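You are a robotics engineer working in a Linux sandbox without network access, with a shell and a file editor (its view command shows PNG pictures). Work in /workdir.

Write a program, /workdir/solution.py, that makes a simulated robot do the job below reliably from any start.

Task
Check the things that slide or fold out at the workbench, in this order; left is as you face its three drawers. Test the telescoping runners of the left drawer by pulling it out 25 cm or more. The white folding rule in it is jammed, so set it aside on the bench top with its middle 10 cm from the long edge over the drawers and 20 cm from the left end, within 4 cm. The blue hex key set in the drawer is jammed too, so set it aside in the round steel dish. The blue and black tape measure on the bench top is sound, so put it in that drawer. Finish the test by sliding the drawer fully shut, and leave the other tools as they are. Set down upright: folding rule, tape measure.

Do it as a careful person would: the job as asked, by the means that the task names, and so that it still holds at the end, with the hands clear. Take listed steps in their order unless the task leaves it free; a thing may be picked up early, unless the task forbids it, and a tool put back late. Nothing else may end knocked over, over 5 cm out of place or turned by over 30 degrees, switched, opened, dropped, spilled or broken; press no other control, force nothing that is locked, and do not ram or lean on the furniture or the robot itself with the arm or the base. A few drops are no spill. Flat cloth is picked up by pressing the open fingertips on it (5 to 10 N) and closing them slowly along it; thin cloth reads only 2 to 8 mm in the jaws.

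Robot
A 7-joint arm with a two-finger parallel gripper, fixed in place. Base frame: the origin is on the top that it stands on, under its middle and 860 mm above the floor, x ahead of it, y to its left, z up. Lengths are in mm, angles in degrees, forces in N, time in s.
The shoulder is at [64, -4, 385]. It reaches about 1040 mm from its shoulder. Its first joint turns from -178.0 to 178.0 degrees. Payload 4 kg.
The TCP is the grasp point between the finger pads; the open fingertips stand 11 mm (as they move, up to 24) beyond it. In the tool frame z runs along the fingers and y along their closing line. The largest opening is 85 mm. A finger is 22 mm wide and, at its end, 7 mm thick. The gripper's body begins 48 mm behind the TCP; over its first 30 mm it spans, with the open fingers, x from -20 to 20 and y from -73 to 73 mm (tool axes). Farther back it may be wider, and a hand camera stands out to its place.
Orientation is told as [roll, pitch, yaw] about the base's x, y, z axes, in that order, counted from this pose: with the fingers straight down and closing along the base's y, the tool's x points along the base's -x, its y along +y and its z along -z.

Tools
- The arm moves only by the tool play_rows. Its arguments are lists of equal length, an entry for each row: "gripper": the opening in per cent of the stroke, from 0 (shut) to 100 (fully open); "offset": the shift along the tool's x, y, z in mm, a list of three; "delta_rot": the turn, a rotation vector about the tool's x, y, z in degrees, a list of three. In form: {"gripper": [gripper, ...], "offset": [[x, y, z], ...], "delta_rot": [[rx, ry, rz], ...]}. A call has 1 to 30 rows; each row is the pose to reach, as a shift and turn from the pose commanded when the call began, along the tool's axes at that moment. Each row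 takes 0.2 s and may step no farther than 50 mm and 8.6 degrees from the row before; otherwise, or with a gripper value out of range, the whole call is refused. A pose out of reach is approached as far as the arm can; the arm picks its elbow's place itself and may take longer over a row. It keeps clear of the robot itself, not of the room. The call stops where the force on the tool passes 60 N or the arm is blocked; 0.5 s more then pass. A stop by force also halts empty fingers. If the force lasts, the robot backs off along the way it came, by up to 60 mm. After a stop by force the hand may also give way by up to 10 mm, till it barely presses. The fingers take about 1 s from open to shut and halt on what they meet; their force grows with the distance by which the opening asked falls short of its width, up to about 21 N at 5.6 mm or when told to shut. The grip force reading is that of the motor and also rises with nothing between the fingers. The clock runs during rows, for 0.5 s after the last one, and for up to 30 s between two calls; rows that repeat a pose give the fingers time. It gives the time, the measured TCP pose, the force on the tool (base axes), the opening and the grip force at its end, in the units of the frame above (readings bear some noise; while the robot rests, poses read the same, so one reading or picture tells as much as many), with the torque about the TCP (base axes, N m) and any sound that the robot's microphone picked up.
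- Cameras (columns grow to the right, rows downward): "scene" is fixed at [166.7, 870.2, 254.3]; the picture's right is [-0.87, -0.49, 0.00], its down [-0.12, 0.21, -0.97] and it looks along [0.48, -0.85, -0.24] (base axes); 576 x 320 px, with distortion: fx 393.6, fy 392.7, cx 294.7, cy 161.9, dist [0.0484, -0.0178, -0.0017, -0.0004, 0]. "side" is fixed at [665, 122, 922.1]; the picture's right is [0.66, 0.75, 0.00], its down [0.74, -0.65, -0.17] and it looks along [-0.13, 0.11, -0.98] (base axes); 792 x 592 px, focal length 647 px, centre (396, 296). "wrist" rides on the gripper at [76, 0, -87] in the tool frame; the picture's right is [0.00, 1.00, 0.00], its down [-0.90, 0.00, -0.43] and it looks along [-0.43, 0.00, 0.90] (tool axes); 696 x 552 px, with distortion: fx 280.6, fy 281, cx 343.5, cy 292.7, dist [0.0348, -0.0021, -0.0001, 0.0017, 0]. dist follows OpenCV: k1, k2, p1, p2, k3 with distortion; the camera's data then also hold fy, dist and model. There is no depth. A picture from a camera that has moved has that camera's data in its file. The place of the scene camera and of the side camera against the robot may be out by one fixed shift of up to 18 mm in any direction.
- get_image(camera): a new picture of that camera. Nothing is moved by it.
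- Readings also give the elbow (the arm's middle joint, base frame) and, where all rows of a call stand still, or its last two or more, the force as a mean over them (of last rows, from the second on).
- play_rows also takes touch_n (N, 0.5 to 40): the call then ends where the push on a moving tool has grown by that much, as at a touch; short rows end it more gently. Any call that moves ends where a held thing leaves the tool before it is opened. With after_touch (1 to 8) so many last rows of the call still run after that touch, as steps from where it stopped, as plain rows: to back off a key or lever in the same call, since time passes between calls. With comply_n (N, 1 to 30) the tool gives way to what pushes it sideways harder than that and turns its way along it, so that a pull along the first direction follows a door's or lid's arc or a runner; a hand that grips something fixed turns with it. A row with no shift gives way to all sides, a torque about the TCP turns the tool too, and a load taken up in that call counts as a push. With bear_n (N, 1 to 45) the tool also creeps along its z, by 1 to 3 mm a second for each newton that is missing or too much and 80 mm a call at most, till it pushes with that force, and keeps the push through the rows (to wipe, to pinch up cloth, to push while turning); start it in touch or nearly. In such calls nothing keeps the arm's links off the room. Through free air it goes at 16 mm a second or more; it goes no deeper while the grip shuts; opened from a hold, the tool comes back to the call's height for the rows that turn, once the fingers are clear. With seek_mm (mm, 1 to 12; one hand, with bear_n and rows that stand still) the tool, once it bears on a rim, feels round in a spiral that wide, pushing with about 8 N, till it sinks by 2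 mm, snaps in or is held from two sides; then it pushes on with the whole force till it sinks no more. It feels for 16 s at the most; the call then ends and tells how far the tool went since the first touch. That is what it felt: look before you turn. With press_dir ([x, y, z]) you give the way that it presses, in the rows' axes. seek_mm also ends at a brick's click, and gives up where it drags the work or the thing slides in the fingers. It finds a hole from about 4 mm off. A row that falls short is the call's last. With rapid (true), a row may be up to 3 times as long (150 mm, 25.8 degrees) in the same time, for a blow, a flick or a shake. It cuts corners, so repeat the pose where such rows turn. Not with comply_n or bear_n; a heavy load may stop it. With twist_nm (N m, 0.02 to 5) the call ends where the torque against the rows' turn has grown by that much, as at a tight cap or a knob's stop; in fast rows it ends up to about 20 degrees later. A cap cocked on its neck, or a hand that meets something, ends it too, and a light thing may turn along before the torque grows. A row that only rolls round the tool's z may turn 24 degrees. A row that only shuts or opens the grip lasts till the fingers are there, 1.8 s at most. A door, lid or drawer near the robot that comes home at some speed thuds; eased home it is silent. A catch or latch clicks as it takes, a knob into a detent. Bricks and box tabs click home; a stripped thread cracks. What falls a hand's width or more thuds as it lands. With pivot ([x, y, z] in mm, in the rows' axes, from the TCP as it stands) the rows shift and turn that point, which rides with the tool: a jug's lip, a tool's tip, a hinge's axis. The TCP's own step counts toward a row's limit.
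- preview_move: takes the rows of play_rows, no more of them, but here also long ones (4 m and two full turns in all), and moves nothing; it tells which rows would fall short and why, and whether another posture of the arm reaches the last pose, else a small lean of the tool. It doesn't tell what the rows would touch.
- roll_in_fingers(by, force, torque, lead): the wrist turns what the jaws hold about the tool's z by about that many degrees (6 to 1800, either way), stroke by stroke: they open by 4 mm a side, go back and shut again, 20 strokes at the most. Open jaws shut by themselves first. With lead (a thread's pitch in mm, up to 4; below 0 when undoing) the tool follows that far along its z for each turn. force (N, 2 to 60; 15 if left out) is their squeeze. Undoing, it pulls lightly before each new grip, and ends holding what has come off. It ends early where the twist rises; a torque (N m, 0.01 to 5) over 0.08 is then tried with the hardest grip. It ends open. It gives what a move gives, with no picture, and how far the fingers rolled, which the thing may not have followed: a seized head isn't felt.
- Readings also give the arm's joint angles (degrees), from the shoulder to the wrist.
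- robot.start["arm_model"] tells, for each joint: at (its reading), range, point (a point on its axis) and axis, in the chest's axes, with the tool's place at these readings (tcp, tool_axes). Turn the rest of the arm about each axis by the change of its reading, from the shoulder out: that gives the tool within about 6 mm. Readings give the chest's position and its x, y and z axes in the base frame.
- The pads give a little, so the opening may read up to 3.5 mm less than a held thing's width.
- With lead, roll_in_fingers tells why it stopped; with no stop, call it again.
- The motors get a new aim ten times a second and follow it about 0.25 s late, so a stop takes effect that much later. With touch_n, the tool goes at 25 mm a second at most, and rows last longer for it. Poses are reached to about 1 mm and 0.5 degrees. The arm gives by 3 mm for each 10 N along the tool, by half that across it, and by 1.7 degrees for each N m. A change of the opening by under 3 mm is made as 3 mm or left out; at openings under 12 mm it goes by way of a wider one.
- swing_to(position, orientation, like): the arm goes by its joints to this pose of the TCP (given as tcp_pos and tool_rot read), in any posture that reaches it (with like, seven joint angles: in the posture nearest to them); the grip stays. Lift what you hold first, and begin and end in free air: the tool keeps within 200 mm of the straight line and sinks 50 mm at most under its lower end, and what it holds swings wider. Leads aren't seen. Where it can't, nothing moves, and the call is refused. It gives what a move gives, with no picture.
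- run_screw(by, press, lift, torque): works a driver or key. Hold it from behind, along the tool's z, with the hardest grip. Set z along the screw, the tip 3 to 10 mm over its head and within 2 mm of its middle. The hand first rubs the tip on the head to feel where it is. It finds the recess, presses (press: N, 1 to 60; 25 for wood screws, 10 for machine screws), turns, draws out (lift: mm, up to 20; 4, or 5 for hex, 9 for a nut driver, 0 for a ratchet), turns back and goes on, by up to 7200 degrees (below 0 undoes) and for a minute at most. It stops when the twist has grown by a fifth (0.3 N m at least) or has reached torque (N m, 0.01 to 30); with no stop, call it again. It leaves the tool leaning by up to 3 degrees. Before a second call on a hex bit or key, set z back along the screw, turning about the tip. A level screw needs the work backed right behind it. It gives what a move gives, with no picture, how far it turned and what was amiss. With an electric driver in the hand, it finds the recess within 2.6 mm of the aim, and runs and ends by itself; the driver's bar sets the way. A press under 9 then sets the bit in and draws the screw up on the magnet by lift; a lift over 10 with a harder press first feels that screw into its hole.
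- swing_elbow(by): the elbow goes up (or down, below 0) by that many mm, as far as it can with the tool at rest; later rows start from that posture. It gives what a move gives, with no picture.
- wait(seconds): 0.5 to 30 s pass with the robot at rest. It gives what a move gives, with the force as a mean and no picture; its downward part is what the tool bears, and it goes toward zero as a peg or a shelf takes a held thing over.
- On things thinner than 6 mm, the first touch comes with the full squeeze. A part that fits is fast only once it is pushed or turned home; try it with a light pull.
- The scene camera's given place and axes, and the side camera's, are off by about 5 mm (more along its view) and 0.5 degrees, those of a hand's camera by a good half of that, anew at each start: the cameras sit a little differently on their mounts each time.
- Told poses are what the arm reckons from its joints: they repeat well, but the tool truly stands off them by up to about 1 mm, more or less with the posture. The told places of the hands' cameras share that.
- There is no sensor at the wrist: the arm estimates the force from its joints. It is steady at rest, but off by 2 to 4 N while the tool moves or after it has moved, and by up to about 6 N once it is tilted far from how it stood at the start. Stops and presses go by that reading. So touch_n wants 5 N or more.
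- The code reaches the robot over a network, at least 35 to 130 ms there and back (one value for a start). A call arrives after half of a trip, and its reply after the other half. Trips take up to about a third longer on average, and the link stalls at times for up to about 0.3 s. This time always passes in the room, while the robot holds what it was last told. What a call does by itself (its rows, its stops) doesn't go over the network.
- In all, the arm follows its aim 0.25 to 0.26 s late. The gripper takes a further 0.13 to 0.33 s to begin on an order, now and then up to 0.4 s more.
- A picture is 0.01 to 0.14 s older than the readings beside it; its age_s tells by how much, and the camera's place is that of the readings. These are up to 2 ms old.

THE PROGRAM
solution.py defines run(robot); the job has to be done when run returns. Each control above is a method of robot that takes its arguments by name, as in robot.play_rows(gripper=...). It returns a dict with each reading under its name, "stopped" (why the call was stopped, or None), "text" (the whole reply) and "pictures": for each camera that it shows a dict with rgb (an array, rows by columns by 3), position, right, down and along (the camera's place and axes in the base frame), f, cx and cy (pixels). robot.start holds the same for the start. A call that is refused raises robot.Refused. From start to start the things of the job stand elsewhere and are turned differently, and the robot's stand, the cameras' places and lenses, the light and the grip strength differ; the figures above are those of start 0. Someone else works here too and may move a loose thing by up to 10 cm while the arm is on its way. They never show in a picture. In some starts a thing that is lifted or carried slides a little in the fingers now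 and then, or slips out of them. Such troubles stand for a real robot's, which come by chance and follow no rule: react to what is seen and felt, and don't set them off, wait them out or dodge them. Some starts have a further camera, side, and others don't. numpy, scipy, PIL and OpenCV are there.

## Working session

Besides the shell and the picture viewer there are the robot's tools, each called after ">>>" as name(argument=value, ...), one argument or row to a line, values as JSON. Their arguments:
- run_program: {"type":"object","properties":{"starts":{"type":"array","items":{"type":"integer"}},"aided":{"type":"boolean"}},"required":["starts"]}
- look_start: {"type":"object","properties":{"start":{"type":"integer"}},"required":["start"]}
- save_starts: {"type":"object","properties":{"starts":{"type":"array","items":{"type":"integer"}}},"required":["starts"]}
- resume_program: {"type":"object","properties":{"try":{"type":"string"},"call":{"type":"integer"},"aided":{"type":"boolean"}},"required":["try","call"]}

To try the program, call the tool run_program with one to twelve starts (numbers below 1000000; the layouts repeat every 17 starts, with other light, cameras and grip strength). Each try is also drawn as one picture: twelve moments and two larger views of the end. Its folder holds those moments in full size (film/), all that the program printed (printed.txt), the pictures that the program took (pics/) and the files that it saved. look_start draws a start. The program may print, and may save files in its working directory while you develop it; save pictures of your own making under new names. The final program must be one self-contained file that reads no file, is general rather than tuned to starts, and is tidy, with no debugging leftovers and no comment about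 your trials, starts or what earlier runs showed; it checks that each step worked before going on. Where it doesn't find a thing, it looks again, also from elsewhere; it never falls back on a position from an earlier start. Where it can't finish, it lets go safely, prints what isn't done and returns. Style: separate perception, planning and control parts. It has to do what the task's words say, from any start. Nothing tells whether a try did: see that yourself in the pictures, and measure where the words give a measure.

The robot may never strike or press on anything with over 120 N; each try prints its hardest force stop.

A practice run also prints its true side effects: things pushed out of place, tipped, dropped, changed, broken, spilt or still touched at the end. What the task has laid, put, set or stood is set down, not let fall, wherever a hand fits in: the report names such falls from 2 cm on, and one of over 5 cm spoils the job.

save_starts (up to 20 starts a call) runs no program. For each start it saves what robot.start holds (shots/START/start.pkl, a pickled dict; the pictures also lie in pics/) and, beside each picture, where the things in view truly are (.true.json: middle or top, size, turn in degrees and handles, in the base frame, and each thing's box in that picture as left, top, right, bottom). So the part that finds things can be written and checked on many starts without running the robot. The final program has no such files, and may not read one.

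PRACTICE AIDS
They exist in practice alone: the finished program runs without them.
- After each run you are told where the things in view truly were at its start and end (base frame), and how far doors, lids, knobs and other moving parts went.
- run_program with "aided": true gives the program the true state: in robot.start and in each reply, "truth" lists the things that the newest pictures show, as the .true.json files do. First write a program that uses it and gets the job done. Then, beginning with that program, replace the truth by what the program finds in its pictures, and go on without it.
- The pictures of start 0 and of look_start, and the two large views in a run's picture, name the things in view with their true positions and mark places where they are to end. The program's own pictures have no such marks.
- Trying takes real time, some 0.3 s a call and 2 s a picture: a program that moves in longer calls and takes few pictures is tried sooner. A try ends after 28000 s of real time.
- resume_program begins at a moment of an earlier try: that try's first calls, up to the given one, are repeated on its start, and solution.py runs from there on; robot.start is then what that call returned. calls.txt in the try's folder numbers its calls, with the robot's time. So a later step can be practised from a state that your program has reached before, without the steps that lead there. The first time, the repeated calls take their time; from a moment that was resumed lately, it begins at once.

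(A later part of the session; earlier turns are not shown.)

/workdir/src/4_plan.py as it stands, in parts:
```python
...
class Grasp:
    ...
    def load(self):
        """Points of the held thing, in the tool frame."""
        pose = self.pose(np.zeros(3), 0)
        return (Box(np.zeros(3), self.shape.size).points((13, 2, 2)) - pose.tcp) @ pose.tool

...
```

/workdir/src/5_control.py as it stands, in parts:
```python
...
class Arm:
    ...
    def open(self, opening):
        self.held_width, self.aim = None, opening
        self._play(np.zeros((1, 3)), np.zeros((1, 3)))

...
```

```bash
cd /workdir; cat src/3_things.py; cat dev/hooks.py dev/scen.py dev/inject.py dev/cfg.py dev/build.sh dev/ed.py dev/sum.py dev/hi.sh dev/lg.sh
```

```text
@dataclass(eq=False)
class Shape:
    """One way that a thing can lie, with the outline by which it is recognised.

    cues are the colour measures in which it stands out from wood, and by about how much.
    rim has four sides of points, each with: x, y, outward normal x, y, upper and lower height.
    """
    name: str
    upright: bool
    cues: dict
    size: np.ndarray
    rim: np.ndarray
    round: bool = False
    weight: float = 1.0


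def bar_shape(name, upright, cues, size, rounding=0.0, taper=0.0, end_share=0.6):
    """A long shape; its ends may be rounded in side view and tapered in top view."""
    length, width, height = size
    along = np.linspace(-1, 1, 12) * (length / 2 - 5)
    drop = rounding - np.sqrt(rounding ** 2 - np.maximum(np.abs(along) - length / 2 + rounding, 0) ** 2)
    flank = width / 2 - taper * (along / along[-1]) ** 4
    across = np.repeat([-1, 1], 6) * end_share * width / 2
    sides = [(along, side * flank, 0, side, height - drop, drop / 2) for side in (1, -1)]
    sides += [(side * length / 2, across, side, 0, height - rounding, rounding) for side in (1, -1)]
    rim = np.array([np.stack(np.broadcast_arrays(*side), axis=-1) for side in sides])
    return Shape(name, upright, cues, np.array(size, float), rim)


def disc_shape(name, upright, cues, size, diameter, lower, weight=1.0):
    """A shape that is known by a disc on its top."""
    angles = np.radians(np.array([[90], [270], [0], [180]]) + np.linspace(-41, 41, 12))
    cos, sin = np.cos(angles), np.sin(angles)
    rim = np.stack(np.broadcast_arrays(diameter / 2 * cos, diameter / 2 * sin, cos, sin, size[2], lower), axis=-1)
    return Shape(name, upright, cues, np.array(size, float), rim, True, weight)


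WHITE, GREY, STEEL, BRIGHT = {'white': 0.15, 'cool': 0.05}, {'cool': 0.07}, {'cool': 0.08}, {'cool': 0.15}
SHAPES = {
    RULE: [bar_shape(RULE, True, WHITE, (235, 17, 34)), bar_shape(RULE, False, WHITE, (235, 34, 17))],
    KEYS: [bar_shape(KEYS, True, BRIGHT, (105, 37, 28), rounding=14, end_share=0.86),
           bar_shape(KEYS, False, BRIGHT, (105, 29, 36), end_share=0.3)],
    TAPE: [bar_shape(TAPE, True, GREY, (70, 37, 66), rounding=30, taper=2.5),
           disc_shape(TAPE, False, {'blue': 0.1}, (68, 68, 31), diameter=53, lower=31, weight=1.2)],
    DISH: [disc_shape(DISH, True, STEEL, (151, 151, 42), diameter=151, lower=10)],
}
BLUE_THINGS = (KEYS, TAPE)


@dataclass(eq=False)
class Surface:
    """A level area that things stand on, with whatever may hide parts of it."""
    name: str
    low: np.ndarray
    high: np.ndarray
    z: float
    blockers: tuple = ()

    @property
    def middle(self):
        return np.append((self.low + self.high) / 2, self.z)

    def around(self, point, radius):
        """The part within that distance of a point, or the nearest part."""
        middle = np.clip(point[:2], self.low, self.high)
        return replace(self, low=np.maximum(self.low, middle - radius), high=np.minimum(self.high, middle + radius))

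    def grid(self, step, lift=0.0, margin=0.0):
        xs, ys = (np.arange(a - margin, b + margin + 1e-6, step) for a, b in zip(self.low, self.high))
        return np.stack(np.broadcast_arrays(xs[:, None], ys[None, :], self.z + lift), axis=-1)


@dataclass(eq=False)
class Thing:
    """A thing at its place.  If it lies on its side and that is known, its top is towards its own -y."""
    shape: Shape
    foot: np.ndarray
    yaw: float
    on: str
    score: float = 1.0

    @property
    def box(self):
        return Box(self.foot + Z * self.shape.size[2] / 2, self.shape.size, self.yaw, self.shape.name == DISH)

    def matches(self, other):
        """Whether another sighting shows it lying in the same place and way."""
        return (other is not None and other.shape is self.shape and np.linalg.norm(other.foot - self.foot) < 10
                and (self.shape.round or abs(wrap(other.yaw - self.yaw, 180)) < 8))


class OutlineMatcher:
    """Fits one shape to a view, which is first redrawn as seen from straight above."""

    def __init__(self, view, shape, surface):
        self.view, self.shape, self.surface = view, shape, surface
        self.eye, self.eye_height = complex(*view.eye[:2]), view.eye[2] - surface.z
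        self.level = 0.8 * shape.size[2]
        points = surface.grid(1, self.level, margin=shape.size[0] / 2 + 50)
        self.corner = complex(*points[0, 0, :2])
        cues = np.dstack([getattr(view, cue) / scale for cue, scale in shape.cues.items()])
        ground = view.sample(cues, surface.grid(8, margin=25), surface.blockers)
        self.sharp = np.clip(view.sample(cues, points, surface.blockers) - median_seen(ground), 0, 2.5)
        self.broad = cv2.dilate(np.nan_to_num(self.sharp), np.ones((5, 5))) + self.sharp * 0

    def _cues(self, image, places, height):
        seen = self.eye + (places - self.eye) * (self.eye_height - self.level) / (self.eye_height - height)
        seen -= self.corner
        values = cv2.remap(image, np.float32(seen.imag), np.float32(seen.real), cv2.INTER_LINEAR,
                           borderValue=(np.nan,) * 4)
        return values.reshape(*places.shape, -1)

    def _scores(self, image, poses, gap, every=1):
        """How clearly the outline shows at each pose (x, y, yaw): 1 at best, 0 for no edge."""
        x, y, nx, ny, upper, lower = self.shape.rim[:, every // 2::every].reshape(-1, 6).T
        spin = np.exp(1j * np.radians(poses[:, 2:]))
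        rim, normal = poses[:, :1] + 1j * poses[:, 1:2] + spin * (x + 1j * y), spin * (nx + 1j * ny)
        flank_shows = ((self.eye - rim) * normal.conj()).real > 0
        inner = self._cues(image, rim - normal * min(gap, 3), upper)
        outer = self._cues(image, rim + normal * gap, np.where(flank_shows, lower, upper))
        edges = np.tanh((inner - outer).min(axis=-1)).reshape(len(poses), 4, -1)
        return mean_seen(edges, axis=2, default=0.2) @ [0.35, 0.35, 0.15, 0.15]

    def _blueness(self, foot, yaw):
        """From 0 for a thing with no blue on it to 1 for one with a clearly blue part."""
        top = Surface('', -self.shape.size[:2] / 2, self.shape.size[:2] / 2, self.level).grid(2)
        blue = np.nan_to_num(self.view.sample(self.view.blue, top @ turn(Z, yaw).T + foot))
        return min(np.percentile(blue, 96) / 0.1, 1)

    def best(self):
        """The place on the surface where the shape fits best."""
        shape, spots = self.shape, self.surface.grid(4)[..., :2].reshape(-1, 2)
        yaw_step, slack = 180 if shape.round else 900 / shape.size[0], 2.5 if shape.name == DISH else 0
        poses = [np.c_[spots, np.full(len(spots), yaw)] for yaw in np.arange(0, 180, yaw_step)]
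        scores = np.concatenate([self._scores(self.broad, some, gap=8, every=4) for some in poses])
        poses, fits = np.concatenate(poses), []
        nudges = np.array(list(product((0, -1, 1, -2, 2), repeat=3))) * [1, 1, yaw_step % 180 / 6]
        for _ in range(8):
            pose = poses[np.argmax(scores)]
            apart = poses - pose
            scores[(np.hypot(*apart.T[:2]) < 25) & (np.abs(wrap(apart[:, 2], 180)) < 50)] = -1
            for step, gap in ((3, 5), (1.5, 3), (0.7, 2.5), (0.35, 2.5)):
                trial = self._scores(self.sharp, pose + nudges * step, gap + slack)
                pose = pose + nudges[np.argmax(trial)] * step
            foot, yaw = np.append(pose[:2], self.surface.z), wrap(pose[2], 180)
            score = trial.max() * shape.weight * (self._blueness(foot, yaw) if shape.name in BLUE_THINGS else 1)
            fits.append(Thing(shape, foot, yaw, self.surface.name, score))
        return max(fits, key=lambda thing: thing.score)


def find_thing(view, name, surfaces):
    """The named thing as it lies on one of the surfaces; None if it is not clearly seen."""
    surfaces = [surface for surface in surfaces if view.eye[2] > surface.z + 90
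                and np.isfinite(view.sample(view.cool, surface.grid(10), surface.blockers)).any()]
    fits = [OutlineMatcher(view, shape, surface).best() for surface in surfaces for shape in SHAPES[name]]
    best = max(fits, key=lambda thing: thing.score, default=None)
    return best if best and best.score > (0.5 if best.on == DISH else 0.6) else None


def tape_yaw(view, tape):
    """The yaw of a tape measure on its side, from the two square corners at its foot."""
    angles = np.arange(0, 360, 3)
    rays = np.array([turn(Z, angle) @ X for angle in angles])
    grey = np.where(view.blue > 0.15, -1, view.cool)
    ring = view.sample(grey, tape.foot + Z * 26 + np.arange(37, 42)[:, None, None] * rays)
    ring = np.nan_to_num(np.clip(ring.min(axis=0) - median_seen(ring), 0, 0.1))
    corners = sum(np.exp(-(wrap(angles - angles[:, None] - corner) / 10) ** 2) for corner in (45, 135))
    return wrap(angles[np.argmax(corners @ ring)])


def print_contrast(view, rule):
    """How strongly figures show along the face that is taken for the top of a rule lying on its side."""
    length, width, height = rule.shape.size
    along, up = np.meshgrid(np.arange(-0.4 * length, 0.4 * length, 0.5), np.linspace(0.3, 0.7, 5) * height)
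    face = np.stack([along, np.full_like(along, -width / 2), up], axis=-1) @ turn(Z, rule.yaw).T + rule.foot
    white = view.sample(view.white, face)
    ripple = np.abs(cv2.blur(white, (5, 1)) - cv2.blur(white, (25, 1)))
    return mean_seen(ripple)


def find_clutter(view, surface):
    """Low boxes around whatever else of steel or strong colour lies on the surface."""
    step = 3
    points = surface.grid(step, lift=10)
    colours = view.sample(np.dstack([view.cool, view.ruddy]), points, surface.blockers)
    odd = np.uint8((np.nan_to_num(colours - median_seen(colours)) > [0.18, 0.08]).any(axis=-1))
    odd = cv2.morphologyEx(cv2.morphologyEx(odd, cv2.MORPH_OPEN, np.ones((2, 2))), cv2.MORPH_CLOSE, np.ones((5, 5)))
    boxes = []
    for outline in cv2.findContours(odd, cv2.RETR_EXTERNAL, cv2.CHAIN_APPROX_SIMPLE)[0]:
        middle, size, yaw = cv2.minAreaRect(np.float32(outline[..., ::-1]) * step)
        if cv2.contourArea(outline) * step ** 2 > 150:
            boxes.append(Box(points[0, 0] + [*middle, 0], np.array([size[0] + 6, size[1] + 6, 20]), yaw))
    return boxes


# ==== dev hooks ====
import json as _json, time as _time, traceback as _tb
_LOG=[]; _ST={'n':0,'truth':{}, 'job':None}
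_NM={RULE:'folding rule',KEYS:'hex key set',TAPE:'tape measure',DISH:'steel parts dish'}
def _r(a,n=1): return np.round(np.asarray(a,float),n).tolist()
class _Spy:
    def __init__(s,r): s.r=r; s.start=r.start; s.Refused=r.Refused; s.last=r.start; s.note(r.start)
    def note(s,l):
        for t in l.get('truth',[]):
            k=_ST['truth'].get(t['name']); job=_ST['job']
            held=job and job.grasp and _NM[job.grasp.shape.name]==t['name']
            if k and 'size' in t and 'centre' in t and not held and not k.get('held') and t['centre'][2]>-60 and k['centre'][2]>-60:
                if np.linalg.norm(np.array(t['centre'])-k['centre'])>15: _LOG.append(f"MOVED {t['name']} {k['centre']} -> {t['centre']} {t['yaw']} {t['tilt']}")
            _ST['truth'][t['name']]=dict(t,held=held)
    def __getattr__(s,name):
        f=getattr(s.r,name)
        def call(**kw):
            l=f(**kw); s.note(l)
            who='>'.join(x.name for x in _tb.extract_stack()[:-1] if x.name not in('_play','_line','run','_run','attempt','<module>','call','w','_run_code','_run_module_as_main','main'))[-40:]
            if name=='get_image':
                c=l['pictures']['wrist']; _ST['n']+=1; fn=f"v{_ST['n']:02d}"
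                cv2.imwrite(fn+'.png',c['rgb'][:,:,::-1])
                d={k:(v.tolist() if hasattr(v,'tolist') else v) for k,v in c.items() if k!='rgb'}
                d.update(truth=l.get('truth',[]),tcp=s.last['tcp_pos'],rot=s.last['tool_rot'],opening=s.last['opening'],who=who)
                _json.dump(d,open(fn+'.json','w')); _LOG.append(f'PIC {fn} {who}')
            elif 'tcp_pos' in l:
                s.last=l; snd=[x for x in l['text'].split('\n') if 'heard' in x]
                _LOG.append(f"{l['time_s']} {who} {l['tcp_pos']} {l['tool_rot']} F{l['ft_force']} op {l['opening']} q{_r(l['joint angles'],0)} {(l['stopped'] or '')[:90]} {snd or ''}")
            return l
        return call
def _wrap(name,show):
    f=globals()[name]
    def w(*a,**k):
        t0=_time.process_time(); n=len(_LOG); r=f(*a,**k); del _LOG[n:]; _LOG.append(f'  {name} {show(r,*a)} [{_time.process_time()-t0:.1f}s]'); return r
    globals()[name]=w
def _show_thing(t,view,name,*a):
    tr=_ST['truth'].get(_NM[name]); trs=tr and (tr['centre'],tr['yaw'],tr['tilt'])
    if not t: return f'{name} NONE true {trs}'
    c=_ST['job'].arm.frame.to_base(t.box.centre)
    return f"{name} on {t.on} up={t.shape.upright} {_r(c,0)} yaw {t.yaw:.0f} score {t.score:.2f} true {trs}"+(f" ERR {np.linalg.norm((c-tr['centre'])[:2]):.0f}" if tr else '')
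_wrap('find_thing',_show_thing)
_wrap('find_bench',lambda r,*a:r and (_r(r.origin),round(r.yaw,2)))
_wrap('find_handle',lambda r,*a:r is not None and _r(_ST['job'].arm.frame.to_base(r)))
_wrap('find_clutter',lambda r,*a:[(_r(b.centre,0),_r(b.size,0)) for b in r])
_wrap('plan_pick',lambda p,*a:p and dict(roll=p.roll,yaw=round(p.yaw),pitch=p.grasp.pitch,off=_r(p.grasp.offset,0),op=p.grasp.opening))
_wrap('print_contrast',lambda r,*a:round(float(r),4))
_wrap('tape_yaw',lambda r,*a:r)
_wrap('plan_levelling',lambda r,*a:[_r(p.tcp,0) for p in r])
_wrap('plan_goal',lambda t,*a:t and (_r(t.foot,0),t.yaw))
_init=Job.__init__
def _job_init(s,robot): _init(s,robot); _ST['job']=s
Job.__init__=_job_init
_run=run
def run(robot):
    try: _run(_Spy(robot))
    finally:
        open('log.txt','w').write('\n'.join(_LOG))
        print('slips',sum('left the tool' in l for l in _LOG),'pics',_ST['n'],[l for l in _LOG if l.startswith('MOVED')])

# ==== scenario helper ====
def make_job(robot, origin, yaw, handle, travel):
    job=Job(robot); fr=Frame(np.array(origin,float),yaw); job.arm.frame=fr; job.scene=Scene(fr)
    job.scene.drawer=Drawer(fr.from_base(handle),travel); job.shut_views=-340
    job.arm.aim=job.arm.opening
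    return job
def tell(job,name):
    t=_ST['truth'].get(_NM[name]); print(name,t and (t['centre'],t['yaw'],t['tilt']))

# ==== drop injection ====
import random as _rnd
_INJ={}
_move=Arm.move
def _inj_move(s,*poses,**k):
    job=_ST['job']
    if 'rng' not in _INJ:
        r=_INJ['rng']=_rnd.Random(int(abs(s.robot.start['tcp_pos'][0]*10+s.robot.start['tcp_pos'][1]*1000))+_SEED); _INJ['todo']=set(_DROP)
    r=_INJ['rng']
    if job.grasp and job.grasp.shape.name in _INJ['todo'] and k.get('speed')==110 and len(poses)>=2:
        name=job.grasp.shape.name; _INJ['todo'].discard(name)
        f=r.choice([0,0,0.2,0.8,1]) if name!=TAPE else r.choice([0.1,0.8,1,1])
        p=Pose(poses[0].tcp*(1-f)+poses[-1].tcp*f,poses[0].tool); _move(s,poses[0],p,**k)
        a=r.choice([-1,1])*r.uniform(*_TILT)
        _move(s,Pose(p.tcp+15*Z,p.tool@turn(X,a)),**k)
        w=s.held_width; s.open(w+14); s.open(w+14); _move(s,Pose(p.tcp+15*Z,p.tool)); s.open(0)
        _LOG.append(f'  INJECT {name} f={f} tilt {a:.0f}'); raise Slipped
    return _move(s,*poses,**k)
Arm.move=_inj_move
_DROP=(RULE,TAPE);_SEED=0;_TILT=(20,35)
#!/bin/bash
# usage: build.sh [extra dev files]
cd /workdir; cat src/[0-9]_*.py "$@" > solution.py; python3 -m py_compile solution.py && wc -l solution.py
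def sub(f,a,b):
    s=open('src/'+f).read(); assert s.count(a)==1,(f,s.count(a),a); open('src/'+f,'w').write(s.replace(a,b))
def between(f,a,b,new):
    s=open('src/'+f).read(); i=s.index(a); j=s.index(b,i) if b else len(s); open('src/'+f,'w').write(s[:i]+new+s[j:])
import sys,glob,re
for d in sorted(glob.glob(f'runs/{sys.argv[1]}_*'),key=lambda s:int(s.split('start')[1])):
    try: L=open(d+'/log.txt').read().split('\n')
    except: print(d,'no log'); continue
    sc={}
    for l in L:
        m=re.search(r'find_thing (\w+).* score ([\d.]+).*ERR (\d+)',l)
        if m: a=sc.setdefault(m[1],[2,0]); a[0]=min(a[0],float(m[2])); a[1]=max(a[1],int(m[3]))
    rolls=[re.search(r"'roll': (-?\d+)",l)[1] for l in L if 'plan_pick {' in l]
    print(d[5:],' '.join(f'{k[:4]} {v[0]:.2f}/{v[1]}' for k,v in sc.items()),'rolls',','.join(rolls),'THUD' if any('slide_drawer' in l and 'heard' in l for l in L) else '')
    for i,l in enumerate(L):
        nxt=next((x for x in L[i:] if 'find_thing' in x and 'steel' not in x),'')
        tr=nxt[nxt.find('true'):][:50].replace('.0','')
        if 'NONE' in l or 'print_contrast' in l or 'tape_yaw' in l or 'plan_goal None' in l or (l.startswith('MOVED') and 'take>' in ''.join(L[i:i+2])): print('    ',l.strip().replace('.0,',',')[:110])
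        elif 'INJECT' in l: print('    ',l.strip(),'->',tr)
        elif 'left the tool' in l: print('     SLIP',' '.join(l.split(' ')[:5])[-70:],'->',tr)
        elif re.match(r'\d',l) and 'force on the tool changed' not in l and 'heard' not in l and not re.search(r'q\[.*\]\s*$',l): print('     STOP',l[:60],l[l.rfind('] ',0,-3):][:120])
#!/bin/bash
# high-level log
grep -E "^  |^MOVED|left the tool|heard|close_on|stopped" runs/$1/log.txt | grep -v -E "land>feel|find_clutter|plan_levelling" | sed -E -e 's/q\[[^]]*\]//' -e 's/, /,/g' -e 's/np.float64//g' -e 's/\.0\b//g' -e "s/'//g" -e 's/^([0-9.]+) [^ ]*>([a-z_]+>[a-z_]+) /\1 \2 /' -e 's/: the force on the tool changed.*/ TOUCH/' -e 's/ \[[0-9.]+s\]$//' -e 's/find_thing //' | cut -c1-140 | tail -n +${2:-1}
#!/bin/bash
# lg.sh run pattern after
grep -m1 -A"$3" -- "$2" runs/$1/log.txt | sed -E -e 's/q\[[^]]*\]//' -e 's/, /,/g' -e 's/np.float64//g' -e 's/^([0-9.]+) [^ ]*>([a-z_]+>[a-z_]+) /\1 \2 /' -e 's/^(PIC v[0-9]+).*/\1/' -e 's/: the force on the tool changed.*/ TOUCH/' | cut -c1-150
```

```bash
cd /workdir; ls runs/019_start22; cut -c1-900 runs/019_start22/printed.txt | sed -e "s/'truth'.*//" | head -20; cat runs/019_start22/calls.txt | tail -8 | cut -c1-300
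```

```text
calls.txt
film
film.png
log.txt
printed.txt
solution.py
{'stopped': None, 'text': 'every row is in reach', 'every row is in reach': '', 
{'stopped': None, 'text': 'would fall short: row 2, 3 (row 2: joint 7 at its end (1 is at the shoulder); short by 0.0 mm and 41.0 degrees; another posture of the arm reaches the last pose)', 'would fall short': 'row 2, 3 (row 2: joint 7 at its end (1 is at the shoulder); short by 0.0 mm and 41.0 degrees; another posture of the arm reaches the last pose)', 
{'stopped': None, 'text': "time_s: 163.9\ntcp_pos: [654.3, 94.8, 106.3]\ntool_rot: [-0.3, 14.8, -130.4]\nft_force: [-0.9, 1.4, -0.4]\nmoment: [-0.24, -0.03, -0.18]\nopening: 33.9\ngrasp_force: 24.0\njoint angles: [-30.0, 88.8, -89.6, 83.8, -90.5, -75.0, 175.7]\nelbow: [418.1, -220.0, 400.0]\nout of reach, approached as far as the arm can: row 8 (row 8: joint 7 at its end (1 is at the shoulder); short by 0.0 mm and 6.0 degrees)\njoints allow a turn about the tool's z of: [350.0, 0.0]\nchest position: [0.0, -0.0, 384.9]\nchest axes: [[1.0, -0.0001, 0.0], [0.0001, 1.0, 0.0], [0.0, 0.0, 1.0]]"} ['stopped', 'text', 'time_s', 'tcp_pos', 'tool_rot', 'ft_force', 'moment', 'opening', 'grasp_force', 'joint angles', 'elbow', 'out of reach, approached as far as the arm can', "joints allow a turn about the tool's z of", 'chest position', 'chest axes', 
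[652.9, 95.3, 178.0] [-28.5, 88.5, -102.6, 82.7, -88.6, -87.9, 175.4]
slips 0 pics 0 []
Traceback (most recent call last):
  File "solution.py", line 1248, in run
    try: _run(_Spy(robot))
         ~~~~^^^^^^^^^^^^^
  File "solution.py", line 1270, in _run
    arm.swing(poses[1].at_height(250),ELBOW_UP); print(arm.reading['text'])
    ~~~~~~~~~^^^^^^^^^^^^^^^^^^^^^^^^^^^^^^^^^^
  File "solution.py", line 868, in swing
    self.reading = self.robot.swing_to(position=self.frame.to_base(goal.tcp).tolist(),
                   ~~~~~~~~~~~~~~~~~~~^^^^^^^^^^^^^^^^^^^^^^^^^^^^^^^^^^^^^^^^^^^^^^^^
92 155.7 s play_rows
93 156.5 s play_rows
94 157.8 s play_rows
95 157.9 s preview_move
96 158.0 s preview_move
97 161.2 s play_rows
98 163.9 s play_rows
99 165.1 s play_rows
```

```bash
cd /workdir; grep -E "^[0-9]" runs/018_start22/log.txt | head -75 | sed -E -e 's/F\[[^]]*\]//' -e 's/, /,/g' -e 's/\.0\b//g' -e 's/^([0-9.]+) [^ ]*>([a-z_]+>[a-z_]+) /\1 \2 /' | cut -c1-140 | tail -52
```

```text
51.3 slide_drawer>open [524.8,420.6,-50.2] [0.5,14.9,180]  op 45.9 q[48,72,1,75,25,26,-70]  
53.6 _inj_move>move [504.6,423.4,27.2] [-0.1,15.2,179.8]  op 45.6 q[50,62,1,82,24,28,-70]  
54.7 _inj_move>move [505.1,423.7,88.8] [-0.2,15.3,179.8]  op 45.9 q[49,56,-1,82,22,34,-67]  
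56.3 _inj_move>move [577.2,258.7,89] [-0.4,24.8,179.9]  op 45.9 q[42,51,14,103,30,7,-65]  
57.6 _inj_move>move [578.3,258,88.6] [0.2,25,-180]  op 85.2 q[43,51,14,103,30,7,-65]  
61.1 _inj_move>move [634.1,348.1,88] [0.4,24.8,-180]  op 85.2 q[40,58,4,80,30,25,-64]  
62.5 _inj_move>move [634.2,346.8,-11.5] [-0.4,25.2,179.8]  op 85.2 q[43,69,10,79,29,14,-69]  
64.2 _inj_move>move [634.9,346.4,8.1] [-0.4,25.2,179.8]  op 85.2 q[43,67,9,80,29,16,-68]  
65.2 _inj_move>move [654.3,332.4,8.5] [-5.9,14.8,178.5]  op 85.2 q[25,69,-11,70,27,28,-50]  
66.5 _inj_move>move [655.7,330.1,7.7] [-6.5,15,177.9]  op 45.3 q[25,69,-11,71,26,27,-51]  
68.1 _inj_move>move [675.4,338.5,-68.5] [-5.9,14.9,178.6]  op 45.3 q[25,80,-12,60,29,27,-50]  
72 take>feel [691.2,345.4,-127.3] [-6.3,14.7,177.9]  op 45.3 q[25,89,-13,49,28,29,-48]  
73.4 close_on>open [692.1,344.9,-127] [-6.3,14.8,178]  op 16.8 q[25,89,-13,49,28,29,-47]  
74.2 _inj_move>move [690.5,345.8,-120.8] [-6.3,14.8,178]  op 16.8 q[25,88,-12,50,28,29,-48]  
75.8 _inj_move>move [691.7,337.8,-117.3] [-0.2,15.3,179.7]  op 16.8 q[28,88,-9,46,28,35,-50]  
78.3 _inj_move>move [692.2,338.8,68.6] [-0.2,15.3,179.6]  op 16.8 q[26,68,-12,57,27,45,-48]  
82 _inj_move>move [771.1,39.4,70.5] [-0.1,15.3,179.6]  op 16.8 q[-5,67,-19,62,28,40,-21]  
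84.2 _inj_move>move [770.6,38.3,83.7] [-25.9,15.5,-179.9]  op 16.8 q[-25,76,-43,57,17,45,7]  
85.4 _inj_move>open [769.7,38.2,83.6] [-25.9,15.5,-179.9]  op 30.3 q[-25,76,-43,57,17,45,7]  
86.2 _inj_move>open [769.6,38.3,83.4] [-25.9,15.5,-179.9]  op 30.3 q[-25,76,-43,57,17,45,7]  
88.3 _inj_move>move [770.1,38.4,83] [-0.4,15,179.5]  op 30.3 q[-5,66,-20,62,28,41,-20]  
89.8 _inj_move>open [770.1,38.4,83.1] [-0.4,15,179.5]  op 0 q[-5,66,-20,62,28,41,-20]  
91.3 bring>open [770.1,38.4,83.1] [-0.4,15,179.5]  op 42.9 q[-5,66,-20,62,28,41,-20]  
92.8 _inj_move>move [770.3,37.4,189.9] [-0.4,15,179.5]  op 42.9 q[-6,58,-22,59,25,52,-17]  
94 _inj_move>move [712.7,39.2,188.6] [0.2,25.2,-179.8]  op 42.9 q[-8,46,-20,89,39,26,-35]  
96.3 _inj_move>move [713.9,38.9,189.9] [-0.4,25,179.9]  op 84.9 q[-8,47,-21,88,38,26,-34]  
101.7 _inj_move>move [711,62.8,189.3] [0.2,25.1,-179.9]  op 84.9 q[-4,46,-18,88,38,26,-38]  
102.7 _inj_move>move [710.7,63.9,148.7] [0.3,24.7,-179.8]  op 84.9 q[-2,50,-15,89,40,22,-40]  
104.4 _inj_move>move [710.9,62.7,167.3] [0.3,24.7,-179.8]  op 84.9 q[-3,48,-16,89,39,24,-39]  
105.5 _inj_move>move [732.2,61,166.8] [-0.1,15.2,-175.2]  op 84.9 q[-8,56,-28,71,33,45,-22]  
106.8 _inj_move>move [732.6,59.8,167.1] [-0.1,15.1,-175.2]  op 62.1 q[-8,56,-28,71,33,45,-21]  
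108.2 _inj_move>move [753.9,62.4,89.7] [0,14.8,-174.6]  op 62.1 q[-7,65,-26,66,36,41,-22]  
111.8 take>feel [767.3,62.6,30.8] [0,14.8,-175.2]  op 62.1 q[-5,72,-24,61,36,39,-21]  
113.4 close_on>open [767.4,62.5,31.3] [0,14.8,-175.2]  op 33.9 q[-5,72,-24,61,36,38,-21]  
114.2 _inj_move>move [769.5,63.4,37.4] [-0.1,15.3,-175.2]  op 33.9 q[-5,71,-24,61,36,38,-22]  
115 _inj_move>move [768,63.4,39.5] [0,14.8,-174.7]  op 33.9 q[-5,71,-24,61,36,39,-21]  
116.6 _inj_move>move [767.6,63.4,106.6] [0,14.7,-174.7]  op 33.9 q[-6,65,-27,61,34,45,-20]  
120 _inj_move>move [650.5,93.6,106.8] [0,15.2,90]  op 33.9 q[18,60,4,67,13,58,-113]  
121.2 _inj_move>move [650.6,92.9,60.7] [-0.2,15.2,90]  op 33.9 q[18,64,4,67,14,54,-115]  
124.5 land>feel [650.6,92.8,31.4] [-0.1,14.7,90]  op 33.9 q[18,67,4,67,13,51,-115] stopped in row 14: the force on the tool changed by as mu
125.7 land>feel [650.8,92.9,31.4] [-0.1,14.7,90]  op 33.9 q[18,67,4,67,13,51,-115] stopped in row 3: the force on the tool changed by as muc
127.1 let_go>open [650.7,92.9,31.3] [-0.1,14.7,90]  op 62.4 q[18,67,4,67,13,51,-115]  
128.5 _inj_move>move [650.6,105.6,80] [-0.1,14.7,90]  op 62.4 q[19,63,4,66,12,56,-115]  
129.5 _inj_move>move [650.3,105.7,149.2] [-0.2,14.7,90]  op 62.4 q[19,57,4,66,12,62,-113]  
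132.7 _inj_move>move [592.5,93.3,148.8] [0.4,24.9,179.9]  op 62.4 q[15,40,3,113,54,5,-66]  
134 _inj_move>move [593.7,92.9,148.8] [-0.2,24.8,-179.9]  op 85.2 q[13,40,1,113,54,6,-65]  
137.7 _inj_move>move [542.9,94.5,148] [0.2,60.2,-180]  op 85.2 q[55,71,42,145,-7,-73,-51]  
139.5 _inj_move>move [543.7,95.3,81.4] [0.1,60.2,-179.9]  op 85.2 q[55,83,36,139,-15,-76,-54]  
142.3 _inj_move>move [544.1,95.9,165.7] [-0.4,59.8,179.6]  op 85.2 q[30,57,8,145,-18,-78,-15]  
146.3 _inj_move>move [652.4,131.6,166.8] [-0.3,15.1,90.3]  op 85.2 q[14,58,-14,62,-152,-70,57]  
147.6 _inj_move>move [653.5,131.3,167.3] [0.3,15.2,90.4]  op 62.4 q[14,58,-14,60,-152,-71,57]  
149 _inj_move>move [653.9,110.6,89.8] [-0.1,14.7,90.3]  op 62.4 q[12,63,-13,65,-150,-61,56]  
```

```bash
cd /workdir; python3 -c "
import pickle,glob
s=pickle.load(open(sorted(glob.glob('shots/*/start.pkl'))[0],'rb'))
print(s['arm_model']); print(s['joint angles'], s['tcp_pos'], s['chest position'])"; ls shots
```

```text
{'at': [43.92, 27.34, -7.96, 100.17, 4.54, 52.92, 126.23], 'range': [[-175.0, 175.0], [-126.0, 126.0], [-175.0, 175.0], [2.0, 145.0], [-175.0, 175.0], [-117.0, 117.0], [-175.0, 175.0]], 'point': [[60.0, 0.0, -128.3], [63.7, -3.9, 0.0], [137.8, 58.6, 186.9], [202.4, 129.6, 374.2], [295.6, 267.5, 248.6], [345.3, 335.7, 184.5], [344.9, 335.6, 17.1]], 'axis': [[0.0, 0.0, 1.0], [-0.6937, 0.7203, 0.0], [-0.3309, -0.3186, -0.8883], [-0.7755, 0.6281, 0.0636], [-0.4708, -0.6425, 0.6046], [-0.8064, 0.5914, 0.0006], [0.0017, 0.0013, 1.0]], 'slides': [False, False, False, False, False, False, False], 'tcp': [344.7, 335.4, -125.0], 'tool_axes': [[-1.0, 0.0004, 0.0017], [0.0004, 1.0, -0.0013], [-0.0017, -0.0013, -1.0]]}
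[43.9, 27.3, -8.0, 100.2, 4.5, 52.9, 126.2] [344.9, 335.3, 259.7] [-0.1, 0.1, 384.8]
0
1
10
11
12
13
14
15
16
2
3
4
5
6
7
8
9
```

```bash
cd /workdir; cat > dev/q.py <<'E'
import re,glob,sys,numpy as np
rows=[]
for f in glob.glob('runs/0*/log.txt'):
    if int(f[5:8])<int(sys.argv[1]) or int(f[5:8])>int(sys.argv[2]): continue
    for l in open(f):
        m=re.match(r'[\d.]+ (\S+) (\[.*?\]) (\[.*?\]) F.* q(\[.*?\])',l)
        if m: rows.append((f[5:-8],m[1],eval(m[2]),eval(m[3]),eval(m[4])))
q=np.array([r[4] for r in rows]); print(len(q),q.min(0),q.max(0))
for k in ('swing','view_handle','slide_drawer','inspect','survey','take','carry'):
    s=np.array([r[4] for r in rows if k in r[1]])
    if len(s): print(k,s.min(0),s.max(0))
for r in [r for r in rows if 'swing' in r[1]][:4]: print(r)
E
python3 dev/q.py 9 9; cat runs/018_start22/calls.txt | sed -n 84,95p; cat dev/s1.py
```

```text
1434 [ -53.   13.  -86.   26. -101. -102. -147.] [106. 120.  77. 145.  70.  76. 146.]
swing [ 13.  13.   1. 119.  23.  14. -36.] [ 16.  13.   4. 119.  27.  16. -32.]
view_handle [  17.   40.  -56.   51.  -84. -102.  -85.] [101. 120.  69. 108.  45.  71.  98.]
slide_drawer [ -2.  45. -68.  52. -85. -95. -95.] [102. 117.  69. 118.  42.  51.  81.]
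inspect [-53.  16. -83.  45. -91. -66. -89.] [ 90.  86.  46. 145.  70.  66. 132.]
survey [-31.  13. -26.  82.   8.   0. -71.] [ 54.  56.  22. 126.  32.  34.   1.]
take [ -53.   36.  -78.   29. -101.  -66.  -76.] [ 72.  95.  26. 118.  55.  51. 137.]
carry [-40.  40. -71.  26. -94. -71. -78.] [ 68.  97.  33. 131.  50.  61. 136.]
('009_start23', 'test_runners>find_bench>swing', [559.9, 70.1, 330.1], [0.2, 34.9, -179.8], [16.0, 13.0, 4.0, 119.0, 23.0, 15.0, -32.0])
('009_start32', 'test_runners>find_bench>swing', [559.7, 70.6, 329.8], [0.0, 35.2, -179.9], [16.0, 13.0, 4.0, 119.0, 24.0, 14.0, -33.0])
('009_start26', 'test_runners>find_bench>swing', [560.2, 70.3, 329.0], [0.0, 35.2, -179.7], [14.0, 13.0, 2.0, 119.0, 26.0, 14.0, -35.0])
('009_start24', 'test_runners>find_bench>swing', [560.3, 70.1, 329.7], [0.2, 34.9, -179.8], [14.0, 13.0, 3.0, 119.0, 25.0, 15.0, -34.0])
84 139.5 s get_image
85 142.3 s play_rows
86 146.3 s play_rows
87 147.6 s play_rows
88 149.0 s play_rows
89 149.1 s get_image
90 153.3 s play_rows
91 154.9 s play_rows
92 155.7 s play_rows
93 156.5 s play_rows
94 157.8 s play_rows
95 161.0 s play_rows
def _run(robot):
    job=make_job(robot,[972.8,141.2,0],0.2,[634.5,167.3,-108.2],296)
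    job.arm.move(job.arm.pose.at_height(150),opening=85)
    job.survey(BENCH,(DISH,TAPE)); job.survey(DRAWER,(RULE,KEYS))
    job.attempt(job.set_rule_aside,'rule'); tell(job,RULE)
```

```bash
cd /workdir; cat > dev/q2.py <<'E'
import re,glob,sys,numpy as np
for f in sorted(glob.glob(f'runs/{sys.argv[1]}_*/log.txt')):
    rows=[]
    for l in open(f):
        m=re.match(r'([\d.]+) (\S+) (\[.*?\]) (\[.*?\]) F.* q(\[.*?\])',l)
        if m: rows.append((m[1],m[2],eval(m[3]),eval(m[4]),eval(m[5])))
    q=np.array([r[4] for r in rows[2:]],int)
    if len(q): print(f[5:-8],q.min(0),q.max(0))
E
python3 dev/q2.py 009;  python3 dev/q2.py 018; ls runs | tr '\n' ' '
```

```text
009_start21 [-30  19 -28  46   5 -21 -94] [ 87 107  49 139  43  69  -5]
009_start22 [-31  19 -27  46   2 -21 -93] [ 86 107  48 139  40  70  -5]
009_start23 [-24  18 -22  47   1 -22 -93] [ 90 109  53 140  44  70  -5]
009_start24 [-29  19 -25  47  -2 -19 -93] [ 86 107  50 138  40  70  -6]
009_start25 [-29  19 -25  48   1 -21 -93] [ 88 108  51 140  41  70  -4]
009_start26 [-25  18 -26  47  -3 -21 -93] [ 87 107  50 140  40  70  -5]
009_start27 [-29  18 -54  37   1 -20 -94] [ 85 106  46 139  50  69  47]
009_start28 [-29  19 -24  26  -5 -21 -93] [ 90 108  52 140  38  69  -5]
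009_start29 [-28  19 -24  46   2 -20 -94] [ 88 109  53 139  41  71  -6]
009_start30 [-32  19 -39  45  12 -25 -94] [ 83 106  42 139  70  70  -5]
009_start31 [-31  13 -30  61 -52 -24 -95] [106 120  77 145  46  68  57]
009_start32 [ -53   15  -86   46 -101 -102  -94] [ 80 108  41 145  44  70 144]
018_start21 [ -55   19  -91   45    0  -22 -124] [ 80 106  42 145 119 100  -2]
018_start22 [ -33   19  -96   25 -152 -118 -115] [ 82 108  43 145  54  70 176]
018_start25 [ -62   18 -107   23 -141 -104 -114] [ 81 106  40 145  51  69 176]
018_start28 [ -62   18 -107   23 -150 -110 -115] [ 80 106  44 145  54  68 159]
018_start31 [ -49   13  -88   17 -131 -108  -99] [ 92 109  49 145  49  71 150]
018_start32 [ -70   18 -106   23 -146 -108  -97] [ 80 106  43 145 120  74 161]
002_start0 003_start0 004_start1 004_start2 004_start3 004_start4 004_start5 004_start6 004_start7 004_start8 005_start7 006_start3 007_start0 007_start1 007_start10 007_start11 007_start12 007_start13 007_start16 007_start2 007_start5 007_start6 007_start7 007_start9 008_start20 009_start21 009_start22 009_start23 009_start24 009_start25 009_start26 009_start27 009_start28 009_start29 009_start30 009_start31 009_start32 010_start27 011_start30 012_start27 013_start21 013_start22 013_start24 013_start25 013_start28 013_start30 013_start31 013_start32 014_start24 014_start28 015_start30 016_start30 017_start30 018_start21 018_start22 018_start25 018_start28 018_start31 018_start32 019_start22 
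```

```bash
cd /workdir; cat > dev/qs.sh <<'E'
#!/bin/bash
# moves with joint angles: qs.sh run from to (seconds)
grep -E "^[0-9]" runs/$1/log.txt | awk -v a=$2 -v b=$3 '$1>=a && $1<=b' | sed -E -e 's/F\[[^]]*\]//' -e 's/, /,/g' -e 's/\.[0-9]\b//g' -e 's/^([0-9.]+) [^ ]*>([a-z_]+>[a-z_]+) /\1 \2 /' | cut -c1-130
E
chmod +x dev/qs.sh; dev/qs.sh 009_start32 0 400 | awk '{print $1,$3,$4,$7}' | head -60; echo;  dev/qs.sh 009_start31 0 30
```

```text
1 [534,-96,299] [0,-0,0] q[18,35,49,89,-28,69,-144]
7 [559,70,329] [0,35,-179] q[16,13,4,119,24,14,-33]
9 [699,-10,300] [0,34,-179] q[-10,31,-12,97,19,18,-15]
11 [551,-40,301] [-0,25,179] q[-24,19,-22,113,12,25,-5]
13 [552,-41,248] [0,24,-180] q[-18,24,-16,117,16,16,-9]
16 [593,289,248] [22,28,-168] q[56,44,19,85,29,46,-57]
17 [593,289,120] [22,28,-168] q[58,57,22,88,31,32,-67]
19 [543,269,-10] [49,28,-150] q[76,84,33,83,34,37,-82]
20 [523,279,-70] [75,14,-137] q[77,106,31,52,34,70,-68]
23 [536,214,-61] [56,29,-144] q[80,95,37,87,39,30,-94]
24 [576,187,-88] [56,28,-143] q[75,100,39,83,40,27,-93]
26 [601,168,-105] [56,29,-143] q[72,103,41,80,40,26,-94]
28 [600,169,-106] [56,28,-143] q[72,103,41,80,40,25,-94]
31 [600,332,-106] [50,31,-147] q[69,100,31,53,33,48,-80]
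32 [600,331,-106] [50,31,-147] q[69,100,31,54,33,47,-80]
34 [545,373,-61] [50,32,-147] q[76,94,30,59,32,51,-82]
36 [544,374,37] [50,32,-147] q[78,82,31,70,33,50,-78]
38 [497,281,38] [0,15,-179] q[42,54,6,105,28,10,-66]
39 [498,282,37] [-0,14,179] q[42,54,5,104,27,11,-66]
41 [511,282,-14] [0,15,-179] q[42,62,7,100,27,7,-66]
43 [521,282,-49] [0,15,-179] q[42,67,8,97,26,5,-65]
45 [521,282,-49] [0,15,-179] q[42,67,8,97,26,5,-65]
47 [521,418,-49] [0,14,-180] q[49,72,2,75,24,25,-69]
49 [521,418,-49] [0,14,-180] q[49,72,2,76,24,25,-69]
50 [499,423,28] [0,14,179] q[50,62,1,82,22,28,-69]
51 [500,423,90] [0,14,179] q[49,56,-0,83,21,34,-66]
53 [573,256,89] [-0,24,-179] q[43,51,14,104,30,6,-64]
54 [574,256,89] [0,25,180] q[44,51,16,104,29,6,-65]
58 [634,346,89] [0,24,179] q[41,58,5,80,28,25,-64]
59 [634,347,-9] [0,25,178] q[44,69,10,78,28,16,-69]
60 [633,346,9] [0,25,178] q[43,67,10,79,28,17,-68]
61 [656,334,9] [-4,15,179] q[26,69,-9,69,26,29,-50]
63 [655,332,9] [-4,15,178] q[26,69,-9,69,26,29,-50]
64 [676,338,-67] [-3,15,178] q[27,80,-8,58,25,29,-49]
68 [690,342,-125] [-3,15,178] q[26,89,-11,48,29,31,-49]
69 [690,342,-126] [-3,15,179] q[26,89,-12,48,29,31,-48]
71 [692,343,-117] [-4,14,178] q[26,88,-12,48,28,32,-48]
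72 [691,334,-119] [0,15,179] q[28,89,-9,46,29,35,-50]
74 [691,335,53] [-0,15,179] q[27,69,-11,58,26,43,-47]
78 [774,40,55] [0,15,-179] q[-4,69,-18,61,28,39,-20]
79 [774,39,53] [0,15,179] q[-4,69,-18,61,28,39,-20]
82 [773,39,34] [0,15,179] q[-4,71,-17,60,28,37,-20]
84 [774,39,34] [0,14,179] q[-4,71,-18,60,27,38,-20]
85 [760,38,82] [0,14,179] q[-4,65,-18,64,26,40,-20]
86 [760,39,149] [0,14,179] q[-5,59,-20,63,24,46,-18]
88 [716,38,148] [0,25,-179] q[-5,50,-16,89,40,21,-38]
89 [717,39,148] [0,25,-179] q[-5,50,-16,89,40,21,-38]
91 [461,1,150] [-0,24,179] q[17,33,23,140,39,-20,-40]
92 [462,-0,148] [0,24,-179] q[17,34,23,139,38,-20,-40]
94 [461,-0,250] [0,24,-179] q[-20,15,-24,132,41,11,-40]
96 [551,-40,248] [-0,25,-180] q[-29,26,-30,117,37,17,-29]
98 [462,1,248] [0,24,-179] q[-18,16,-22,132,39,10,-39]
99 [462,0,149] [0,24,-179] q[17,33,23,140,38,-20,-39]
100 [462,0,189] [0,24,-179] q[12,24,15,138,44,-9,-44]
102 [420,21,189] [0,25,-179] q[20,22,19,145,24,-13,-28]
108 [406,29,189] [0,24,-179] q[-43,58,-86,145,-80,-67,72]
109 [406,19,189] [0,24,-180] q[-46,58,-86,145,-80,-66,74]
110 [404,6,190] [0,24,180] q[-49,57,-86,145,-80,-65,77]
112 [465,0,190] [0,24,179] q[-49,60,-83,135,-80,-63,87]
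113 [465,-0,149] [0,24,-179] q[-47,66,-77,137,-71,-65,82]

1 find_bench>move [543,7,300] [0,-0,0]  op 85 q[-34,44,-64,87,40,74,146]  
10 find_bench>swing [560,70,329] [0,34,-179]  op 85 q[13,13,1,119,26,16,-35]  
12 find_bench>move [699,-10,300] [-0,35,179]  op 85 q[-10,31,-12,97,18,18,-15]  
15 travel>move [498,-45,299] [0,25,-179]  op 85 q[-31,13,-26,122,8,21,1]  
16 travel>move [499,-44,249] [-0,25,-179]  op 85 q[-24,19,-18,126,13,11,-5]  
20 travel>move [539,284,249] [22,27,-168]  op 85 q[64,40,24,94,28,44,-60]  
22 travel>move [538,286,120] [22,28,-168]  op 85 q[66,55,27,97,29,28,-70]  
23 view_handle>move [489,265,-10] [50,28,-150]  op 85 q[83,84,34,90,31,35,-85]  
25 view_handle>move [469,274,-69] [75,13,-136]  op 85 q[84,104,30,61,31,68,-72]  
27 slide_drawer>move [487,214,-61] [56,29,-143]  op 38 q[88,96,37,92,33,29,-94]  
28 slide_drawer>move [525,185,-89] [56,28,-143]  op 38 q[83,101,40,89,34,24,-94]  
```

```bash
cd /workdir; python3 - <<'E'
import json,glob
for f in sorted(glob.glob('runs/018_start21/v*.json'))[-12:]:
    d=json.load(open(f))
    print(f[-8:-5],d['who'][-22:],d['tcp'],[(t['name'][:9],t.get('centre'),t.get('size'),t.get('yaw'),t.get('tilt')) for t in d['truth'] if t['name'] in('tape measure',)])
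print([t for t in d['truth'] if 'drawer' in t['name']])
E
dev/hi.sh 018_start21 | tail -32 | cut -c1-120; grep -n "" runs/018_start21/calls.txt | tail -3
```

```text
v51 nspect>sight>look>look [533.2, 118.1, 88.6] [('tape meas', [586.0, 120.0, -145.0], [72.0, 32.0, 67.0], 145.0, 90)]
v52 locate>sight>look>look [674.8, 181.3, 51.0] [('tape meas', [586.0, 120.0, -145.0], [72.0, 32.0, 67.0], 145.0, 90)]
v53 nspect>sight>look>look [531.8, 117.1, 90.2] [('tape meas', [586.0, 120.0, -145.0], [72.0, 32.0, 67.0], 145.0, 90)]
v54 locate>sight>look>look [673.0, 326.0, 28.8] [('tape meas', [586.0, 120.0, -145.0], [72.0, 32.0, 67.0], 145.0, 90)]
v55 rawer>view_handle>look [543.2, 268.8, -9.1] [('tape meas', [586.0, -176.0, -145.0], [72.0, 32.0, 67.0], 145.0, 90)]
v56 rawer>view_handle>look [520.0, 277.3, -71.1] [('tape meas', [586.0, -176.0, -145.0], [72.0, 32.0, 67.0], 145.0, 90)]
v57 rawer>view_handle>look [542.4, 267.6, -9.4] [('tape meas', [586.0, -176.0, -145.0], [72.0, 32.0, 67.0], 145.0, 90)]
v58 rawer>view_handle>look [520.9, 278.2, -70.1] [('tape meas', [586.0, -176.0, -145.0], [72.0, 32.0, 67.0], 145.0, 90)]
v59 rawer>view_handle>look [542.0, 268.1, -10.5] [('tape meas', [586.0, -176.0, -145.0], [72.0, 32.0, 67.0], 145.0, 90)]
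v60 rawer>view_handle>look [521.5, 277.6, -69.5] [('tape meas', [586.0, -176.0, -145.0], [72.0, 32.0, 67.0], 145.0, 90)]
v61 rawer>view_handle>look [542.1, 268.1, -9.1] [('tape meas', [586.0, -176.0, -145.0], [72.0, 32.0, 67.0], 145.0, 90)]
v62 rawer>view_handle>look [520.8, 277.3, -69.6] [('tape meas', [586.0, -176.0, -145.0], [72.0, 32.0, 67.0], 145.0, 90)]
[{'name': 'left bench drawer', 'centre': [630.0, -66.0, -130.0], 'handles': [[630.0, 168.0, -109.0]], 'moves': 'slides', 'axis': [0.0, 1.0, 0.0], 'now': -0.0, 'shut_open': [0.0, 330.0]}]
  tape measure NONE true ([586,120,-145],145,90)
  tape measure NONE true ([586,120,-145],145,90)
  tape measure NONE true ([586,120,-145],145,90)
  folding rule on bench up=True [771,38,17] yaw 0 score 0.96 true ([768,38,17],-180,0) ERR 3
  steel dish on bench up=True [524,-0,21] yaw 0 score 0.97 true ([520,0,21],180,0) ERR 4
  hex key set on steel dish up=True [522,-3,28] yaw 0 score 0.80 true ([518,-1,28],-180,0) ERR 4
  tape measure NONE true ([586,120,-145],145,90)
  tape measure NONE true ([586,120,-145],145,90)
  tape measure NONE true ([586,120,-145],145,90)
  tape measure NONE true ([586,120,-145],145,90)
  tape measure NONE true ([586,120,-145],145,90)
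  tape measure NONE true ([586,120,-145],145,90)
  tape measure on drawer up=False [591,117,-144] yaw 0 score 1.15 true ([586,120,-145],145,90) ERR 6
  tape measure NONE true ([586,120,-145],145,90)
  tape measure on drawer up=False [591,118,-144] yaw 0 score 0.84 true ([586,120,-145],145,90) ERR 5
  tape measure NONE true ([586,120,-145],145,90)
  tape measure on drawer up=False [589,118,-144] yaw 0 score 0.84 true ([586,120,-145],145,90) ERR 4
  tape measure NONE true ([586,120,-145],145,90)
  tape measure NONE true ([586,120,-145],145,90)
311.5 close_on>open [525.4,415.7,-49.1] [0,15.1,-179.9] F[1.7,2.2,-1.6] op 18   
325.7 close_on>open [605.5,299,-105.5] [49.5,33,-147.1] F[1.8,-1.4,2] op 10.1   
332.4 slide_drawer>feel [605.2,170.2,-106] [56.3,28.9,-143.6] F[0.6,-2.3,1.9] op 10.1  stopped in row 19 TOUCH
  find_handle [634.1,169.1,-106.3]
350.4 close_on>open [606.3,170.5,-105.5] [56.3,29,-143.5] F[-2.3,-3.9,4.2] op 10.1   
355.1 slide_drawer>feel [606.3,170.3,-105.7] [56,29.3,-143.5] F[1.4,-3.4,5.1] op 10.1  stopped in row 17 TOUCH
  find_handle [633.7,168.9,-105.8]
372.3 close_on>open [606,170.7,-105.2] [56.3,29.1,-143.5] F[1.7,-1,1.2] op 10.1   
377 slide_drawer>feel [605.9,171,-105.3] [56,29.4,-143.5] F[0.8,-1.8,5.2] op 10.1  stopped in row 16 TOUCH
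  find_handle [634.4,167.6,-107.2]
394.4 close_on>open [605.9,169.4,-106.7] [56.4,28.7,-143.6] F[2.2,-0.4,1.5] op 9.6   
398.9 slide_drawer>feel [605.7,169.1,-106.6] [55.9,29.3,-143.7] F[2.3,-1.1,1.8] op 9.6  stopped in row 16 TOUCH
  find_handle [634,168.2,-106.6]
289:289 409.5 s play_rows
290:290 409.6 s get_image
291:291 413.5 s play_rows
```

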